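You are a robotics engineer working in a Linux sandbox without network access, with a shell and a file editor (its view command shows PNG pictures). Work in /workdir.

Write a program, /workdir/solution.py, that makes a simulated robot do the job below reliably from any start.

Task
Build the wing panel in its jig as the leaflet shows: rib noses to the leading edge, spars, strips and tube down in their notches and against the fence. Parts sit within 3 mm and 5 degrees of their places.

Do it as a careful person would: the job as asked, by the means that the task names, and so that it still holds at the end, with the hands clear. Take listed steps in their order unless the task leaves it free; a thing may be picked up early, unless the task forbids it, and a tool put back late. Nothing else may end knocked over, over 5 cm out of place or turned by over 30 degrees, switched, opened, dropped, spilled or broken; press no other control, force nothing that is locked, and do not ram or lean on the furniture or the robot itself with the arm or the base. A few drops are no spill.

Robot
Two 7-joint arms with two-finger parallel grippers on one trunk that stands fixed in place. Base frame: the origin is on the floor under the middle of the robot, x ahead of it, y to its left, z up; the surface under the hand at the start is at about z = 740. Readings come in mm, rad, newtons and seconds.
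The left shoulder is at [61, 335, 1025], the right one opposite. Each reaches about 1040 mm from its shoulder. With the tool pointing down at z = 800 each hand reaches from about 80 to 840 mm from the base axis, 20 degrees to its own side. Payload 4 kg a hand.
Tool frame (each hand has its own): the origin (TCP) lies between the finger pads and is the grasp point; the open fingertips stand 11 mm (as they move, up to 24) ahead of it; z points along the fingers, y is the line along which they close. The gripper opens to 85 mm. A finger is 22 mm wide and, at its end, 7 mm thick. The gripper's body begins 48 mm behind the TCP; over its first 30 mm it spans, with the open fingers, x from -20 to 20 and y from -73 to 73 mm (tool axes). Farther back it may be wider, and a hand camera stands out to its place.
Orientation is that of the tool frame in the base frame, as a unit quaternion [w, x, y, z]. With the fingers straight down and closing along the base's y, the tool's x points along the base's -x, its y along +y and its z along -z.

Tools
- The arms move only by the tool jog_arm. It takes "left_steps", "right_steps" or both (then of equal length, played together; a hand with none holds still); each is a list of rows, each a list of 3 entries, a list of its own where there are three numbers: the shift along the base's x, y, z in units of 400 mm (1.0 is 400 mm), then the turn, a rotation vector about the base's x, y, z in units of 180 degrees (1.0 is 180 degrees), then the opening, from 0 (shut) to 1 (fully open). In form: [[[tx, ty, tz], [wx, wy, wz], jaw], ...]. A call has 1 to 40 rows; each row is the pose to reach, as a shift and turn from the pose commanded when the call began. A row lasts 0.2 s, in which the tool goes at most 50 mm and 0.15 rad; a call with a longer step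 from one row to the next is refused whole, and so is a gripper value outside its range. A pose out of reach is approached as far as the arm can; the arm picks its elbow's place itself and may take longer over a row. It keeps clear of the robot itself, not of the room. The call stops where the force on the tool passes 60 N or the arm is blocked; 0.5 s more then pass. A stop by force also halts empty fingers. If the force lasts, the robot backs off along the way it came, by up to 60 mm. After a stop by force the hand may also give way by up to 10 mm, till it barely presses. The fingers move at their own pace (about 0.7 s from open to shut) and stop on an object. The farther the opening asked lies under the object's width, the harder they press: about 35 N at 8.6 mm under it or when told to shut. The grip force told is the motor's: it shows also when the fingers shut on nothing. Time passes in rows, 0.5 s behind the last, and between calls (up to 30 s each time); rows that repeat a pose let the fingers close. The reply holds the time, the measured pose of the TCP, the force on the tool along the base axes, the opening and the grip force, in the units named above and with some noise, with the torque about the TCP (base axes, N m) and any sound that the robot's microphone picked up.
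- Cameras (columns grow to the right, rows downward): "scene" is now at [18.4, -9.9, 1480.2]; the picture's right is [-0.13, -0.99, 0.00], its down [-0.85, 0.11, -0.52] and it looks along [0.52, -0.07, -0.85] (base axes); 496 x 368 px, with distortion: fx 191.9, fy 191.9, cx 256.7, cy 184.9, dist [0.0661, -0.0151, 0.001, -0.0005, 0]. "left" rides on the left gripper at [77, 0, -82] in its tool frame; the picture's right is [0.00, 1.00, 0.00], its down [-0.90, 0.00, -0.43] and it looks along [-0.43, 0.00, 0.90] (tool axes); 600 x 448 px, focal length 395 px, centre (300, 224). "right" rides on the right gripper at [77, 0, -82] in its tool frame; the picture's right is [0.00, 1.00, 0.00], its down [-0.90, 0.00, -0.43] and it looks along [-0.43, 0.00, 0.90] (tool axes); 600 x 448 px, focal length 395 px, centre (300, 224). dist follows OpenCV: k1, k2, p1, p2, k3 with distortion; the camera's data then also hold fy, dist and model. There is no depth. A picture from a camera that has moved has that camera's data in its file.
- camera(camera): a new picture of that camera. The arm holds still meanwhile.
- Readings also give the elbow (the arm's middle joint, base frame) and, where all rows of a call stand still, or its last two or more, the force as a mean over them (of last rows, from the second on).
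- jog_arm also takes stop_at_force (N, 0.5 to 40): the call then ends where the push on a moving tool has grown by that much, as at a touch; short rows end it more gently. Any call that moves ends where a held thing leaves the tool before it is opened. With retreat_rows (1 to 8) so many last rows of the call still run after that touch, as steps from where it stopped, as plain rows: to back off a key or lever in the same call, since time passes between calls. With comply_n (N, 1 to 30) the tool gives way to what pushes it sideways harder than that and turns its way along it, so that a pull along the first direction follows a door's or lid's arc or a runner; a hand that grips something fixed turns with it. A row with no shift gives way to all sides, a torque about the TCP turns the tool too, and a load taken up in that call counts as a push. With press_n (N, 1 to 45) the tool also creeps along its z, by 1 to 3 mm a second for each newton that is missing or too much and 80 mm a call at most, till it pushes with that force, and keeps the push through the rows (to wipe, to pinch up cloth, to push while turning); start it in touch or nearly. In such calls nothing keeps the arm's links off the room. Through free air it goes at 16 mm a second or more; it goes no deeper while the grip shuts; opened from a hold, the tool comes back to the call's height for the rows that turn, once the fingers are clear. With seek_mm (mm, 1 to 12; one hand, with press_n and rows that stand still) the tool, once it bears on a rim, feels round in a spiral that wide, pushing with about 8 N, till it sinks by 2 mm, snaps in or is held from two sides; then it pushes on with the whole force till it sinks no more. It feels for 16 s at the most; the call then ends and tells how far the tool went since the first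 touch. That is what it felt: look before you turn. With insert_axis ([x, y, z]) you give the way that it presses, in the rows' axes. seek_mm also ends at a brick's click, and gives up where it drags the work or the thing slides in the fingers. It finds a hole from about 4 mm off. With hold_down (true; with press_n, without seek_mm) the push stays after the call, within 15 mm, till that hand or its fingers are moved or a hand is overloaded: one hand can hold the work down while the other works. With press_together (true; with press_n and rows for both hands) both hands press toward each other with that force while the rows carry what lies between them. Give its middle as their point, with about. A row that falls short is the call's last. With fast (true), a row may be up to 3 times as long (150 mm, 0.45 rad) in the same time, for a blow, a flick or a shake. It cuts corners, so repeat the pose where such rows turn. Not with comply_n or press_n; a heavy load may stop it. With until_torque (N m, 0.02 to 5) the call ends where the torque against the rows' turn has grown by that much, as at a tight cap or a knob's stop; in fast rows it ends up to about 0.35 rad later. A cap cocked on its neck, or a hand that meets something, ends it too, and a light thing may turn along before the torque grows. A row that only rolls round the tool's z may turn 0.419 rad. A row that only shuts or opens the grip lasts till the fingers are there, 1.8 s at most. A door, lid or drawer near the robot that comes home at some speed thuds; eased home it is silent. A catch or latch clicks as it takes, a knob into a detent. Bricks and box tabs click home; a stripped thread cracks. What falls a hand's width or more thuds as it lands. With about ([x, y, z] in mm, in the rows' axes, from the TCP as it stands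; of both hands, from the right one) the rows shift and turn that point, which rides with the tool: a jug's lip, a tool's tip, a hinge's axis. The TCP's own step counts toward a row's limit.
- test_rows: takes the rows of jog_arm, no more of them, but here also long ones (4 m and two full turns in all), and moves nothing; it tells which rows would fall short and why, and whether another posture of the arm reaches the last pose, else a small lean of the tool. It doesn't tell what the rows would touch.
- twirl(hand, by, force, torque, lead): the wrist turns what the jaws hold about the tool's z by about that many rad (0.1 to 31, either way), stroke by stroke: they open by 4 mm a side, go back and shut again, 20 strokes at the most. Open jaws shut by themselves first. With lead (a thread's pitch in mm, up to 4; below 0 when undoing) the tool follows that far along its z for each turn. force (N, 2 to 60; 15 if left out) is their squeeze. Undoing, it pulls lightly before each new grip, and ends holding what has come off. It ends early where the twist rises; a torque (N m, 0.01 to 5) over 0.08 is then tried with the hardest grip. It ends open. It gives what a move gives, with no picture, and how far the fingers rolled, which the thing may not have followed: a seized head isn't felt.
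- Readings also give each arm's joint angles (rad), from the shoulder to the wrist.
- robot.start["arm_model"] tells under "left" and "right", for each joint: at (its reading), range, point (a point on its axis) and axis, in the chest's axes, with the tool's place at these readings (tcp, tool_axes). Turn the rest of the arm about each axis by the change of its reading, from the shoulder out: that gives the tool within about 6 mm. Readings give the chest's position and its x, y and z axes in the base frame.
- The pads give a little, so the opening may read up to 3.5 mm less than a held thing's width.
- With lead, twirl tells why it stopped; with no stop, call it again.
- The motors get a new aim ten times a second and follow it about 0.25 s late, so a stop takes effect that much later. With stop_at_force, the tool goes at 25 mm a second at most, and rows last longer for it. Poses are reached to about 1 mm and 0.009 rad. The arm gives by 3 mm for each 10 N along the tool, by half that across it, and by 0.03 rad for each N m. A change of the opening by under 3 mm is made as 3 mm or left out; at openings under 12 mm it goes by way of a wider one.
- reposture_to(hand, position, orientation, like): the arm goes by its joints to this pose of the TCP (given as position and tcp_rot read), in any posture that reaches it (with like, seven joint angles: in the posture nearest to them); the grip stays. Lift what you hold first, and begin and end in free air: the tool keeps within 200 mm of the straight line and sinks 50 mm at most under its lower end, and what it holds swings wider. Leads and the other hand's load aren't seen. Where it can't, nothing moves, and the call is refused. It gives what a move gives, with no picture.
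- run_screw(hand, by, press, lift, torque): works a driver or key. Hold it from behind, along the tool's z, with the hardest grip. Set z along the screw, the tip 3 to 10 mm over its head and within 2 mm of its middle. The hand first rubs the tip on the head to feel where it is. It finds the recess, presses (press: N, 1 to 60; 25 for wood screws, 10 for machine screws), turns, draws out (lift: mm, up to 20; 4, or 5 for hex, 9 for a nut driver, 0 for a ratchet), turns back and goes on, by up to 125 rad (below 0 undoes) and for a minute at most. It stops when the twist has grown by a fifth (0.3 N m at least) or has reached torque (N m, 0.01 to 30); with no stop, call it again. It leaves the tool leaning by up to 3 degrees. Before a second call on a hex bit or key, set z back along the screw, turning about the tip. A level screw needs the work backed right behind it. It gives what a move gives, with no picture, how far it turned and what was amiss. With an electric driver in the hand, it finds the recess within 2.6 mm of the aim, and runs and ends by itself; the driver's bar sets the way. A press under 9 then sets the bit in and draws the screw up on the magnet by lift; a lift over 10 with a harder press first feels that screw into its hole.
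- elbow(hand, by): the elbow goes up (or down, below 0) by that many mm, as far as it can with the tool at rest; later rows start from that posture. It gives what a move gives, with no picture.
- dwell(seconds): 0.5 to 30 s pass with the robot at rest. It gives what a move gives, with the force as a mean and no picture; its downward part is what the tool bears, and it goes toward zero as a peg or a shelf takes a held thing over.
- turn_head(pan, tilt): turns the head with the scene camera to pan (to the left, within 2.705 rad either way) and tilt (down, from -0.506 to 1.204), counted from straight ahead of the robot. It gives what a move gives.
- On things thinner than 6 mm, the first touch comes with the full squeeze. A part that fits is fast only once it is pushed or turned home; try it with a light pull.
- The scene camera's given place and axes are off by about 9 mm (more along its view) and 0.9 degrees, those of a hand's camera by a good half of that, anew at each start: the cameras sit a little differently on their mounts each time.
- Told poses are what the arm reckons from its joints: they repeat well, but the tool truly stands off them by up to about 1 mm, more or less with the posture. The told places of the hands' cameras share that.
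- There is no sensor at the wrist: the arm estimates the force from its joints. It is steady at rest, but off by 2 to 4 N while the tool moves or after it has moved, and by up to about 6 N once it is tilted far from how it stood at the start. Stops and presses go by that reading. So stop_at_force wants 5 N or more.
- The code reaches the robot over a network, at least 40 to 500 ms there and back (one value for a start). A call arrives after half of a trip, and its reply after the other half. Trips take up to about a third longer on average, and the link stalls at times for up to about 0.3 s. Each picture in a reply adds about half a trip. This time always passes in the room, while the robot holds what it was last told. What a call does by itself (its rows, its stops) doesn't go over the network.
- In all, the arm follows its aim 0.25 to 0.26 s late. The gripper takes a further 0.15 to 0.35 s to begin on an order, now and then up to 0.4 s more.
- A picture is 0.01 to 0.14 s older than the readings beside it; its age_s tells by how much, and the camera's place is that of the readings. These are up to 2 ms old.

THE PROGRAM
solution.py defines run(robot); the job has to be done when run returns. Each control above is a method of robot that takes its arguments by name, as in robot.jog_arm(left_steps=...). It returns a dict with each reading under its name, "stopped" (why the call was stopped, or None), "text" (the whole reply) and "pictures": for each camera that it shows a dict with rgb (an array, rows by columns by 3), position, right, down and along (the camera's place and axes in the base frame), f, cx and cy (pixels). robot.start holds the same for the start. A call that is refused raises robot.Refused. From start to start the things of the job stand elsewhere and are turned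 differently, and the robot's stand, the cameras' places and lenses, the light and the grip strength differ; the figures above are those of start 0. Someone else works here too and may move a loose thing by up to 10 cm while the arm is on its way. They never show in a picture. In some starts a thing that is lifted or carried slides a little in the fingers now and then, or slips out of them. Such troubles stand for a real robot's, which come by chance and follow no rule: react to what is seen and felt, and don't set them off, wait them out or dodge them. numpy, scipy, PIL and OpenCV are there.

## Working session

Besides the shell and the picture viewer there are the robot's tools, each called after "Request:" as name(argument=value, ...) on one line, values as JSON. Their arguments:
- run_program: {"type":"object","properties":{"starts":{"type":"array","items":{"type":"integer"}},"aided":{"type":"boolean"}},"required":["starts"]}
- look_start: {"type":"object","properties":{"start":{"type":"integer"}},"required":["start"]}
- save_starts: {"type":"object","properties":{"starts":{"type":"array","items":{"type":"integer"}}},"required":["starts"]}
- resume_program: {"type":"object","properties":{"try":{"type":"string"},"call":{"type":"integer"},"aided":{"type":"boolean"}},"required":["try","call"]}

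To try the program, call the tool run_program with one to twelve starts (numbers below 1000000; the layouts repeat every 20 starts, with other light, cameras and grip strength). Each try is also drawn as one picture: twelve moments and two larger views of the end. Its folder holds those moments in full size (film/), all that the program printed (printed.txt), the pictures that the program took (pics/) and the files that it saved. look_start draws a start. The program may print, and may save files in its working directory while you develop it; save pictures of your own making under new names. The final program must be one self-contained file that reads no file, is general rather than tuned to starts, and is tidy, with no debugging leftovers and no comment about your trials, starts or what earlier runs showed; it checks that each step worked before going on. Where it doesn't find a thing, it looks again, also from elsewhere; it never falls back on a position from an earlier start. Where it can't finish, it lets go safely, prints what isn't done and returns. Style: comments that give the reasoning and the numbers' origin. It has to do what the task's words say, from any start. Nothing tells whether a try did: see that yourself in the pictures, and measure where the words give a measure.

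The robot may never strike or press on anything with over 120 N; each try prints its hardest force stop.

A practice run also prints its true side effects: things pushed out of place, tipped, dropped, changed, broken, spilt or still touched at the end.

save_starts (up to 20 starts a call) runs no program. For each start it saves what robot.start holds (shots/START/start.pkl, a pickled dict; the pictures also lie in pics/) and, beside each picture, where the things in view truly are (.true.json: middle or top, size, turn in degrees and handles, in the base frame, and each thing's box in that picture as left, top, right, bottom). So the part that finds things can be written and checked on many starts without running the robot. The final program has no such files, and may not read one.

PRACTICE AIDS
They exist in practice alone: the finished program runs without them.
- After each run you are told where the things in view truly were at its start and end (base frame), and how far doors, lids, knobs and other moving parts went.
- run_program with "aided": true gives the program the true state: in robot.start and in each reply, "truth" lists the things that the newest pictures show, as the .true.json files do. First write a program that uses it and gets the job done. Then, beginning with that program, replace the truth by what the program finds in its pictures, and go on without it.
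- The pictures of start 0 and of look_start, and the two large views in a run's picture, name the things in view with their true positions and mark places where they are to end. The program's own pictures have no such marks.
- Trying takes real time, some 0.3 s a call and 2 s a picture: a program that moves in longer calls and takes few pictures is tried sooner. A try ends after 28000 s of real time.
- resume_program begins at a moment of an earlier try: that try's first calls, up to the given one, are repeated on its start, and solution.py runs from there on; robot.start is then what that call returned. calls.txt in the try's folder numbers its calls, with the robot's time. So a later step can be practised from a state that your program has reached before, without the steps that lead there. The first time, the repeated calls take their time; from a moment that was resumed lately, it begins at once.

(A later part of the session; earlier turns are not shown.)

```bash
cd /workdir; ls; wc -l src/*.py
```

```text
V.pkl
V2.pkl
ba0.py
d4.npy
d4b.npy
dev.py
devdrop.py
drop.py
drop2.py
dv.py
ed.py
ev.py
hl.py
hs
jigs.pkl
lg.sh
lg2.py
lib0.py
log.txt
m1.py
m2.py
m3.py
m4.py
m5.py
main_aid.py
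main_collect.py
main_t.py
mk.sh
mkd.sh
mkd2.sh
o1.py
p.py
pics
runs
seated.pkl
shots
solution.py
src
src_old
src_v1
src_v2
start0
t1.py
t10.py
t11.py
t12.py
t13.py
t14.py
t15.py
t16.py
t17.py
t18.py
t19.py
t2.py
t20.py
t21.py
t22.py
t23.py
t24.py
t25.py
t26.py
t27.py
t28.py
t29.py
t3.py
t30.py
t31.py
t32.py
t33.py
t34.py
t35.py
t36.py
t37.py
t38.py
t39.py
t4.py
t40.py
t41.py
t42.py
t43.py
t44.py
t45.py
t46.py
t5.py
t50.py
t51.py
t52.py
t53.py
t54.py
t55.py
t56.py
t57.py
t58.py
t59.py
t6.py
t60.py
t61.py
t62.py
t63.py
t64.py
t65.py
t7.py
t8.py
t9.py
tl.py
v
  104 src/a_head.py
  287 src/b_view.py
  212 src/c_solid.py
   98 src/d_find.py
  188 src/d_stray.py
  256 src/e_arm.py
  123 src/f_parts.py
  605 src/g_build.py
 1873 total
```

```bash
cd /workdir; cat src/f_parts.py; cat src/g_build.py | head -420
```

```text
# ---------------------------------------------------------------------------------------------
# The leaflet's steps.
# ---------------------------------------------------------------------------------------------
CARRY = 64.0        # a carried part's underside above the plan: 24 over the fence
HOVER = 50.0        # where it is measured: near the plan's lines, but clear of all if it has slid


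class Stock:
    """Where a kind of part is laid out: the hand on that side, the middle and half size of the
    area, the height above the table, and the turns in which the parts usually lie."""

    def __init__(self, side, middle, half, rest, angles):
        self.side, self.half, self.angles = side, np.array(half, float), angles
        self.middle = np.array([*middle, rest - BOARD])


RACK = Stock("right", (-20, -380), (200, 200), 15.3, np.arange(-45, 46, 2))
RAILS = Stock("left", (0, 330), (190, 170), 12.3, np.arange(60, 121, 1))
STOCKS = {"ply": RACK, "balsa": RACK, "spar": RAILS, "strip": RAILS, "leading": RAILS,
          "trailing": RAILS,
          "tube": Stock("left", (-190, 60), (140, 330), 0, np.arange(0, 180, 3)),
          "tip": Stock("right", (-190, -160), (140, 330), 0, np.arange(0, 360, 3))}


class Part:
    """A part and how to handle it. place is its pose in the jig. The fingers may take it at any
    of the spots along it, best first, their tips coming down to toe above its underside. In the
    jig the tips have to stay above floor; if need be the part slides the rest."""

    def __init__(self, name, kind, place, spots, toe, floor=2.0):
        self.name, self.kind, self.place = name, kind, place
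        self.spots, self.toe, self.floor = spots, toe, floor
        self.solid, self.stock = SOLIDS[kind], STOCKS[kind]
        self.stick, self.rib = self.solid.long == 1, kind in ("ply", "balsa")
        self.carry = HOVER if self.rib else CARRY       # a rib does not pass over the fence
        # The ways to lay it in one place, rolled and end for end, and those that look the same.
        spine, corners = self.solid.spine, self.solid.corners
        self.variants = [spine @ Pose(R=turn("zx", (about, roll))) @ spine.inv
                         for roll in (0, 90, 180, 270) for about in (0, 180)]
        self.symmetries = [variant for variant in self.variants
                           if cKDTree(corners).query(variant(corners))[0].max() < 0.1]
        self.keyed = len(self.symmetries) < len(self.variants)
        # Spots that will do for lifting it or handing it over.
        self.holds = 0.28 * np.array([0, 1, -1, 2, -2, 3, -3]) * self.solid.box[1][self.solid.long]

    def doubt(self, along=0.0, across=0.0, up=0.0, roll=0.0, pitch=0.0, yaw=0.0, side=0):
        """Freedoms for fit_solid, named as the part lies with that side up."""
        axes = np.abs(np.rint(self.solid.spine.R @ turn("x", side)))
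        return np.r_[axes @ (along, across, up), axes @ (roll, pitch, yaw)]

    def heading(self, pose):
        return (pose @ self.solid.spine).yaw

    def distance(self, a, b):
        """How far the corner that moves most lies apart in two poses."""
        corners = self.solid.corners
        return min(np.linalg.norm((a @ same)(corners) - b(corners), axis=1).max()
                   for same in self.symmetries)

    def in_stock(self, pose):
        """Whether it rests as it was laid out."""
        return any((pose @ same).R[2, 2] > 0.96 and abs((pose @ same).p[2] - self.stock.middle[2]) < 3
                   for same in self.symmetries)


class Grip:
    """A way to hold a part: at a spot along it, from its top (side 0) or from so many degrees
    round it. With hand 180 the camera is on the other side; lean and roll tilt the hand."""

    def __init__(self, part, spot, side=0, hand=0, lean=0, roll=0):
        self.side = side
        self.final = side == 0 and spot in part.spots       # it can be put in with this grip
        frame = Pose(spot * np.eye(3)[part.solid.long], part.solid.spine.R @ turn("x", side))
        section = frame.inv(part.solid.points)
        section = section[np.abs(section[:, 0]) < 11]
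        low, high = section.min(0), section.max(0)
        _, self.width, height = high - low
        # Slanted faces, as the tip has, need more room; a rib that has toppled in the rack has
        # little between its neighbours.
        room = 14 if part.kind == "tip" else 4.5 if part.rib and side % 180 else 9
        self.opening = self.width + room + 0.45 * abs(roll)
        toe = min(part.toe, max(height - 8, 1.2)) if side == 0 else max(height - 13, -3)
        # How much higher the fingers may stay if they meet something.
        self.spare = height - toe - min(5, height / 2)
        axes = turn("x", roll) @ hand_axes(hand, lean)
        # The pad's middle, 9 mm behind its tip, is at the spot and its lowest corner at toe.
        pad = np.array([0, (low[1] + high[1]) / 2,
                        low[2] + toe + 11 * abs(axes[2, 0]) - 9 * axes[2, 2]])
        self.point, self.up = frame(pad), frame.R @ turn("x", roll)[:, 2]
        self.tool = frame @ Pose(pad - (FINGERTIP - 9) * axes[:, 2], axes)
        # Where the fingertips are clear of any part, and well back from there.
        self.over = self.tool.shifted(32 * self.up)
        self.away = self.over @ Pose((0, 0, -70))

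    def clears(self, other):
        """Whether two hands can hold the part with these grips at once, and come and go."""
        pairs = [(self.tool, other.tool), (self.over, other.tool), (self.tool, other.over)]
        return not any(inside((b.inv @ a)(hand_points(self.opening)), hand_boxes(other.opening), 10)
                       for a, b in pairs)


def leaflet():
    """The parts in the leaflet's order."""
    y = FENCE_Y - 165.0             # the middle of a stick whose end is at the fence
    bays = [20, 60, -20, -60]       # midway between two ribs, and near a stick's middle
    crest = [13, 38, -12]           # where a rib is high and has no notch
    ends = [62, -35, -60]
    # The fence stands 5 mm from the first rib and the last rib 5 mm from the tip, too near for a
    # finger: it stays above them. The tip is held at its rear, where that rib is lowest. The
    # finger at the lower spar thickens upward and would meet the front comb.
    return ([Part("lower spar", "spar", level(27, y, BED), bays, 1.0, floor=14.5),
             Part("rib 1", "ply", level(0, STATIONS[0], BED), crest, 16.5, floor=FENCE_TOP + 1)]
            + [Part(f"rib {k + 1}", "ply" if k < 3 else "balsa", level(0, STATIONS[k], BED),
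                    crest + ends, 14.0, floor=20.5) for k in range(1, 9)]
            + [Part("leading edge", "leading", level(81.5, y, BED), bays, 0.0),
               Part("trailing edge", "trailing", level(-88, y, BED), bays, -4.0),
               Part("joiner tube", "tube", level(-1, y + 115, BED + 13), [-16, 24], 1.2),
               Part("wing tip", "tip", level(0, -181.5, BED), [-64], 3.5, floor=26.0),
               Part("top spar", "spar", level(27, y, BED + 19.7), bays, -3.0),
               Part("front strip", "strip", level(55, y, BED + 17.3), bays, -3.0),
               Part("rear strip", "strip", level(-38, y, BED + 13.3), bays, -3.0)])


# ---------------------------------------------------------------------------------------------
# The job.
# ---------------------------------------------------------------------------------------------
ATTEMPTS = 8
FIXTURES = [(Pose(), block(*box)) for box in JIG_BOXES[:3]]


class Load:
    """A part in a hand: the grip, its pose in the tool's frame, and the pose it was taken from."""

    def __init__(self, arm, part, grip, held, origin):
        self.arm, self.part, self.grip, self.held, self.origin = arm, part, grip, held, origin

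    @property
    def pose(self):
        return self.arm.pose @ self.held

    @property
    def ready(self):
        return self.grip.final and self.arm.side == self.part.stock.side

    def raise_to(self, height):
        """Straight up till its lowest corner is that high; slowly while it may be in a slot."""
        rise = height - (self.arm.aim @ self.held)(self.part.solid.corners)[:, 2].min()
        if rise > 1:
            self.arm.move(self.arm.aim.shifted((0, 0, min(rise, 15))), pace=5)
        if rise > 16:
            self.arm.move(self.arm.aim.shifted((0, 0, rise - 15)))

    def steady(self, clarity):
        """The pads hold each part on the same line, but the camera sees that line up to 2 mm and
        0.3 degrees off. One sighting may err as much; the mean of the clear ones does not."""
        at, arm = self.held @ Pose(self.grip.point), self.arm
        x, y, z = at.R[:, self.part.solid.long] * np.sign(at.R[0, self.part.solid.long])
        arm.sightings.append((at.p[1], y))
        arm.weights.append(clarity ** 4)
        offset, skew = np.average(arm.sightings, 0, arm.weights)
        swerve = Rotation.align_vectors([(x, skew, z)], [(x, y, z)])[0].as_matrix()
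        self.held = Pose((at.p[0], offset, at.p[2]), swerve @ at.R) @ Pose(-self.grip.point)

    def release(self):
        up, self.arm.load = self.pose.R @ self.grip.up, None
        self.arm.grip(self.grip.width + 5)
        self.arm.move(self.arm.aim.shifted(16 * up), pace=4)


class Builder:
    def __init__(self, robot):
        self.robot = robot
        self.arms = {side: Arm(robot, side) for side in ("left", "right")}
        self.parts, self.placed = leaflet(), []
        # Each arm's errors change a little with its posture: the jig as last seen from close by.
        self.local = {side: Pose() for side in self.arms}
        self.skews = []     # side views so far: the camera's told pose, and how far that was off
        self.before = {}    # each arm's survey of the table as it was at the start
        self.tried = []     # for the present step: which hand has missed which point,
        self.failed = []    # and the finds that could not be picked up

    def other(self, arm):
        return self.arms["left" if arm.side == "right" else "right"]

    def park(self, arm):
        if np.linalg.norm(arm.aim.p - arm.home.p) > 20:
            arm.swing(arm.home)

    # -- Getting ready --------------------------------------------------------------------------

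    def find_jig(self):
        """The jig's rough pose in the base frame, from the head's camera."""
        for pan in (None, 0.0, 0.4, -0.4):
            if pan is not None:
                self.robot.turn_head(pan=pan, tilt=0.95)
            picture = self.robot.camera(camera="scene")["pictures"]["scene"]
            jig, score = spot_jig(View(picture), (550, 0, TABLE_GUESS + BOARD), (350, 550))
            if score > 0.6:
                return jig
        raise Trouble("the jig is not to be seen")

    def calibrate(self, arm):
        """Finds the camera's true mount and the jig's true pose, from all round."""
        views = []
        for attempt in range(3):
            # Heading, and how far the camera stands along it and above the plan.
            for yaw, ahead, up in ((180, 50, 255), (-90, -125, 190), (180, -105, 195), (90, 80, 235)):
                yaw *= arm.sign
                target = np.array([-10.0, (60 - 50 * attempt) * arm.sign, 0])
                views.append(arm.look_at(target, turn("z", yaw) @ (ahead, 0, up), yaw))
            try:
                arm.mount, jig, misfit = calibrate(views)
            except Trouble:
                continue
            if misfit < 1.5:
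                arm.jig = arm.jig @ jig
                return
        raise Trouble(f"the {arm.side} camera's pictures of the jig do not agree")

    def survey(self, arm):
        """Three pictures of the arm's half of the table, always from the same places."""
        return [arm.look_at(np.array([-50.0, 150 * arm.sign, 0]), np.array([x, y * arm.sign, z]))
                for x, y, z in ((-250, 0, 420), (-30, 170, 450), (-50, -130, 440))]

    def prepare(self):
        for arm in self.arms.values():
            arm.swing(arm.home)
        jig = self.find_jig()
        for arm in self.arms.values():
            arm.jig = jig
            self.calibrate(arm)
            self.before[arm.side] = self.survey(arm)
            self.park(arm)

    # -- Finding a part -------------------------------------------------------------------------

    def look_across(self, arm, part, pose, offset):
        """A picture with the part lying from left to right in it, from the offset (ahead, to the
        left and up, as the camera faces)."""
        yaw = min((part.heading(pose) + way for way in (90, -90)),
                  key=lambda yaw: abs(arm.twist(Pose(pose.p, hand_axes(yaw)))[0]))
        return arm.look_at(pose(part.solid.spine.p), turn("z", yaw) @ offset, yaw,
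                           pose(part.solid.corners))

    def examine(self, arm, part, rough):
        """The exact pose, from a close look, and how clearly it shows (0 to 2)."""
        view = self.look_across(arm, part, rough, (-110, 0, 235))
        fits = []
        for about in (0, 180) if part.keyed and part.kind != "tip" else (0,):
            # A rib that was jolted stays leaning in its slot.
            for lean in (0, -12, 12) if part.rib else (0,):
                pose = rough @ Pose(R=turn("z", about) @ turn("x", lean))
                doubt = part.doubt(along=0 if part.stick else 16, across=7, yaw=3.5)
                pose, clear = fit_solid([view], part.solid, pose, doubt)
                if part.stick:
                    pose, clear = fit_solid([view], part.solid, find_ends(view, part.solid, pose),
                                            part.doubt(along=3, across=2, yaw=0.5))
                # Without its ends, the tube could be a stretch of any stick.
                endless = part.kind == "tube" and clear[1] < 0.5
                fits.append((pose, clear.sum() - 0.15 * (lean != 0) - endless))
        pose, score = max(fits, key=lambda fit: fit[1])
        return pose, score * colour_suits(view, part.kind, pose)

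    def locate(self, arm, part):
        """Yields (certainty, pose) for parts of that kind in the stock. It looks from one place
        after another, at last for parts in any turn. A true part shows at 0.9 or more and other
        things at under 0.7; poor light lowers both."""
        stock = part.stock
        count = sum(other.kind == part.kind and other not in self.placed for other in self.parts)
        self.park(self.other(arm))
        for n, shift in enumerate([(0, 0), (0, 130), (0, -130), (-110, 0), (110, 0)]):
            view = arm.look_at(stock.middle + (*shift, 0), np.array([-90.0, 0, 480]))
            angles = stock.angles if n < 3 else np.arange(0, 180 * (1 + (part.kind == "tip")), 1.5)
            found = spot(view, part.kind, stock.middle, stock.half, angles, max(count, 3))
            # Of those that show well, the one nearest to the jig need not pass over the others.
            well = sum(score > 0.75 * found[0][0] for score, _ in found[:count])
            found[:well] = sorted(found[:well], key=lambda find: abs(find[1].p[1]))
            for score, rough in found[:3]:
                if score > 0.2:
                    pose, score = self.examine(arm, part, rough)
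                    if score > 0.7:
                        yield score + 0.15 + 0.04 * n, pose

    def inspect(self, arm, part, rough, known, points):
        """Looks from four sides at what may be a fallen part. Yields (certainty, pose) if it is."""
        solid, distance = part.solid, 290 if part.stick else 240
        self.park(self.other(arm))
        views = [self.look_across(arm, part, rough, distance * np.array(way)) for way in
                 ((-0.5, 0, 0.87), (-0.1, 0.4, 0.91), (0.35, 0, 0.94), (-0.1, -0.4, 0.91))]
        score, pose = refine_stray([Clues(view, part.kind, known) for view in views], solid, rough)
        if score < 0.33 or not distinct([(score, pose)], solid, points):
            return
        starts = [pose]
        if part.stick:
            # Its outline says little about a stick's roll, but it nearly always lies on a face.
            spine = pose @ solid.spine
            yaw, pitch, _ = Rotation.from_matrix(spine.R).as_euler("ZYX", degrees=True)
            flat = Pose(spine.p, turn("ZY", (yaw, pitch))) @ solid.spine.inv
            starts += [flat @ variant for variant in part.variants[:8 if part.keyed else 1]]
        fits = [fit_solid(views, solid, start, part.doubt(4, 3, 4, 8, 1, 1), solid.spine.p, known)
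                for start in starts]
        # An edge of the rack or the board looks like a part's long side, but has no ends or notches.
        pose, clear = max(fits, key=lambda fit: fit[1].prod() - 0.03 * (fit is fits[0]))
        yield 2 * np.sqrt(clear.prod()), pose

    def hunt(self, arm, part, near):
        """Yields (certainty, pose) for parts of that kind that may lie anyhow: it looks for what is
        new on the arm's half of the table. The part was last at the pose near."""
        known = self.obstacles()
        points = np.concatenate([at(thing.points) for at, thing in known])
        self.park(self.other(arm))
        survey = [Clues(view, part.kind, known, before)
                  for view, before in zip(self.survey(arm), self.before[arm.side])]
        # What has fallen lies near where it fell.
        found = sorted(((score - 0.0005 * np.linalg.norm(pose.p - near.p), pose)
                        for score, pose in find_strays(survey, part.solid, points) if score > 0.25),
                       key=lambda find: -find[0])
        for _, pose in found[:3]:
            beyond = arm.jig(pose.p)[1] * arm.sign < -100
            with suppress(Trouble):
                yield from self.inspect(self.other(arm) if beyond else arm, part, pose, known, points)

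    def find(self, part, near):
        """The part's pose: the first find whose certainty is over 1, or else the best. near is where
        it was last, if it has been touched or has fallen. A find that could not be picked up before
        comes after the others."""
        arm = self.arms[part.stock.side]
        searches = [self.locate(arm, part), self.hunt(arm, part, near or part.place),
                    self.hunt(self.other(arm), part, near or part.place)]
        if near and not part.in_stock(near):
            searches.insert(1, searches.pop(0))
        finds = []
        for certainty, pose in chain(*searches):
            certainty *= 0.7 ** sum(part.solid.meets(pose, old) for old in self.failed)
            if certainty > 1:
                return pose
            finds.append((certainty, pose))
        if not finds:
            raise Trouble("it is not to be found")
        return max(finds, key=lambda find: find[0])[1]

    # -- Taking it ------------------------------------------------------------------------------

    def free(self, tool, opening):
        """Whether the hand at this pose is clear of the table, the jig and what is built."""
        points, (low, high) = tool(hand_points(opening)), BOARD_BOX
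        if points[:, 2].min() < -BOARD or inside(points, JIG_BOXES + [((*low, -20), (*high, 0))]):
            return False
        return not any(inside(tool.inv(done.place(done.solid.points)), hand_boxes(opening))
                       for done in self.placed)

    def fits_place(self, part, grip):
        """Whether the part's own arm can put it in with this grip."""
        arm = self.arms[part.stock.side]
        return grip.final and arm.works_at(part.place @ grip.tool)

    def choose_grip(self, part, pose):
        """The arm, the part's pose (one that is alike from several sides may count any way round)
        and the grip: as upright as reach and neighbours allow, and where it has not failed."""
        options = []
        for turned in (pose @ same for same in part.symmetries):
            for side in (0, 90, -90, 180):
                _, across, up = ((turned @ part.solid.spine).R @ turn("x", side))[2]
                if up < 0.55:
                    continue
                # The hand follows a roll by up to 25 degrees; the pads square up the rest.
                roll = np.degrees(np.arctan2(across, up))
                roll = -(roll - np.clip(roll, -25, 25))
                for n, spot_ in enumerate([*part.spots, *part.holds] if side == 0 else part.holds):
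                    grip = Grip(part, spot_, side)
                    # Where it is narrow, there is the most room beside it.
                    cost = 12 * n + 2 * abs(roll) + 8 * grip.width + 100 * (not grip.final)
                    cost += 60 * sum(np.linalg.norm(turned(grip.point) - old) < 12
                                     for _, old in self.tried)
                    options += [(cost + abs(lean) + hand / 9, turned, (spot_, side, hand, lean, roll))
                                for hand in (0, 180) for lean in range(-44, 45, 2)]
        own = self.arms[part.stock.side]
        # The other hand has to pass it on, but a part on its side has to be passed on anyway.
        options = [(cost + (0 if arm is own else 150 if how[1] == 0 else -30)
                    + 15 * sum(arm is old for old, _ in self.tried), arm, turned, how)
                   for cost, turned, how in options for arm in self.arms.values()]
        for _, arm, turned, how in sorted(options, key=lambda option: option[0]):
            grip = Grip(part, *how)
            if (arm.works_at(turned @ grip.tool)
                    and (arm is not own or not grip.final or self.fits_place(part, grip))
                    and self.free(turned @ grip.tool.shifted(grip.spare * grip.up), grip.opening - 4)):
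                return arm, turned, grip
        raise Trouble("the fingers cannot get at it")

    def last_look(self, arm, part, pose, grip):
        """From over the grip, where the part really is, and how clearly it shows there."""
        arm.settle(pose @ grip.over)
        view = arm.look()
        doubt = part.doubt(along=0 if part.stick else 3, across=5, yaw=1.5, side=grip.side)
        fits = [fit_solid([view], part.solid, pose, doubt, grip.point)]
        # The leading edge's round side shows best from straight above.
        if part.kind == "leading" and grip.side == 0:
            fits.append(fit_solid([view], part.solid, fits[0][0] @ part.variants[1], doubt))
            if fits[1][1][0] > max(fits[0][1][0] + 0.1, 0.5):
                del fits[0]
        return fits[0][0], fits[0][1][0]

    def clasp(self, arm, part, pose, grip):
        """Goes from over the grip onto the part and shuts the fingers on it. Returns the load, or
        None if something is in the way."""
        arm.settle(pose @ grip.over, 0.5)
        goal = pose @ grip.tool
        if arm.go(goal, pace=5, stop=8) and np.linalg.norm(arm.pose.p - goal.p) > grip.spare:
            return arm.move(pose @ grip.over, pace=5)
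        arm.grip(0)
        # The opening reads true to 0.3 mm. A stick is wider across its corners; a tapering part's
        # width depends on just where it is held.
        under, over = (1.5, 0.9) if part.stick else (min(2.5, grip.width / 2), 2.4)
        if not -under < arm.width - grip.width < over:
            raise Trouble(f"the fingers shut to {arm.width:.1f} mm, not {grip.width:.1f}")
        # The pads have centred the part and turned it parallel to themselves.
        held = arm.pose.inv @ pose @ Pose(grip.point)
        across = held.R @ part.solid.spine.R @ turn("x", grip.side)[:, 1]
        square_up = Rotation.align_vectors([(0, np.sign(across[1]), 0)], [across])[0].as_matrix()
        held = Pose(held.p * (1, 0, 1), square_up @ held.R) @ Pose(-grip.point)
        arm.load = Load(arm, part, grip, held, pose)
        return arm.load

    def pick(self, part, pose):
        for _ in range(7):
            arm, pose, grip = self.choose_grip(part, pose)
            self.park(self.other(arm))
            if arm.side != part.stock.side:
                arm.swing((pose @ grip.over).shifted((0, 0, FLYING)))
            arm.fly(pose @ grip.over, jaw=grip.opening)
            # Someone may have moved it meanwhile.
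            seen, clear = self.last_look(arm, part, pose, grip)
            if clear < 0.35:
                raise Trouble("it no longer lies where it was")
            pose, turned = seen, seen.R[:, 0] @ pose.R[:, 0] < 0
            if not turned:
                self.tried.append((arm, pose(grip.point)))
                if self.clasp(arm, part, pose, grip):
                    self.tried.pop()
                    return arm.load
        raise Trouble("the fingers meet something on the way to it")

    def meeting(self, load, grip):
        """A pose of the part above the jig at which both hands have their grips, and the swivel
        of each elbow for it; None if there is none."""
        tools = {load.arm.side: load.held.inv, self.other(load.arm).side: grip.tool}
        left, right = (tools[side]((0, 0, -WRIST)) for side in ("left", "right"))
        middle = (load.grip.point + grip.point) / 2
        # Each wrist goes to its own side, and both above the part.
        axes = Rotation.align_vectors([left - right, (left + right) / 2 - middle + grip.up],
                                      [(0, 1, 0), (0, 0, 1)], [np.inf, 1])[0].as_matrix()
        where = load.arm.jig.inv((470, 0, load.arm.jig.p[2] + 200))
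        for yaw, pitch in sorted(((yaw, pitch) for yaw in range(-40, 41, 20)
                                  for pitch in range(-180, 180, 15)), key=np.linalg.norm):
            pose = Pose(where, turn("yz", (pitch, yaw))) @ Pose(middle, axes).inv
            swivels = {side: next((swivel for swivel in (SWIVEL, 30, 5, 80) if all(
                self.arms[side].posture(pose @ tool @ Pose((0, 0, -back)), swivel) is not None
                for back in (0, 100))), None) for side, tool in tools.items()}
            if None not in swivels.values() and pose(load.part.solid.corners)[:, 2].min() > 90:
                return pose, swivels
        return None

    def plan_hand_over(self, load):
        """The other hand's grip and their meeting. The part's own hand takes it as it goes in; the
        other hand takes it so that the own hand can do that next."""
        part = load.part
        finals = [Grip(part, spot_, 0, hand, lean) for spot_ in part.spots for hand in (0, 180)
                  for lean in sorted(range(-44, 45, 4), key=abs)]
        finals = [grip for grip in finals if self.fits_place(part, grip)]
        giving_back = load.arm.side != part.stock.side
        between = (Grip(part, spot_, 0, hand, lean) for lean in (60, -60, 30, -30)
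                   for spot_ in part.holds for hand in (0, 180))
        for grip in finals if giving_back else between:
            if grip.clears(load.grip) and (giving_back or any(f.clears(grip) for f in finals)):
                meeting = self.meeting(load, grip)
                if meeting:
                    return grip, *meeting
        raise Trouble("the hands cannot pass it between them")

    def hand_over(self, load):
        """Passes the part to the other hand, to right it after a fall."""
        giver, taker, part = load.arm, self.other(load.arm), load.part
        grip, pose, swivels = self.plan_hand_over(load)
        load.raise_to(FLYING + 30)
        giver.swing(pose @ load.held.inv @ Pose((0, 0, -80)), swivels[giver.side])
        taker.grip(grip.opening + 6)
        taker.swing(pose @ grip.away, swivels[taker.side])
        giver.move(pose @ load.held.inv, pace=20)
        try:
            taker.move(load.pose @ grip.over, pace=10, stop=8)
            seen, clear = self.last_look(taker, part, load.pose, grip)
            plain = clear > 0.4 and part.distance(seen, load.pose) < 10
            taken = self.clasp(taker, part, seen if plain else load.pose, grip)
            if taken is None:
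                raise Trouble("the hands are in each other's way")
        except Trouble:
            taker.grip(grip.opening)
            taker.go(pose @ grip.over, pose @ grip.away, pace=10)
            self.park(taker)
            raise
        taken.origin = load.origin
        load.release()
        giver.move(taken.pose @ load.grip.over, taken.pose @ load.grip.away, pace=15)
        self.park(giver)
        if taken.ready:
            taker.swing(level(-40, part.place.p[1], FLYING + 30) @ taken.held.inv)
        return taken

    def put_back(self, load):
        """Sets the part down where it came from, tilting the hand by 25 degrees at the most."""
        arm = load.arm
        goal = load.origin @ load.held.inv
        if goal.R[2, 2] > -0.7:
            yaw, lean, roll = hand_angles(arm.aim.R)
            axes = hand_axes(yaw, *np.clip((lean, roll), -25, 25))
            goal = Pose(load.origin(load.part.solid.spine.p) - axes @ load.held(load.grip.point), axes)
        load.raise_to(CARRY)
        arm.move(goal.shifted((0, 0, CARRY + 10 - load.origin.p[2])), pace=30)
        arm.settle(goal.shifted((0, 0, 30)))
        arm.go(goal.shifted((0, 0, -1)), pace=3, stop=8)

    def let_go(self):
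        """Frees the hands after some trouble. Returns where a part left them, if one did."""
        left_at = None
        for arm in self.arms.values():
            if arm.load:
                with suppress(Trouble):
                    arm.mind_load()
                    self.put_back(arm.load)
                left_at, arm.load = arm.load.pose, None
            if arm.jaw == 0:
                arm.grip(arm.width + 5)
            if arm.aim.p[2] < FLYING:
                arm.go(arm.aim.shifted((0, 0, FLYING - arm.aim.p[2])), pace=10)
        return left_at

    # -- Putting it in --------------------------------------------------------------------------

    def obstacles(self):
        return FIXTURES + [(part.place, part.solid) for part in self.placed]
```

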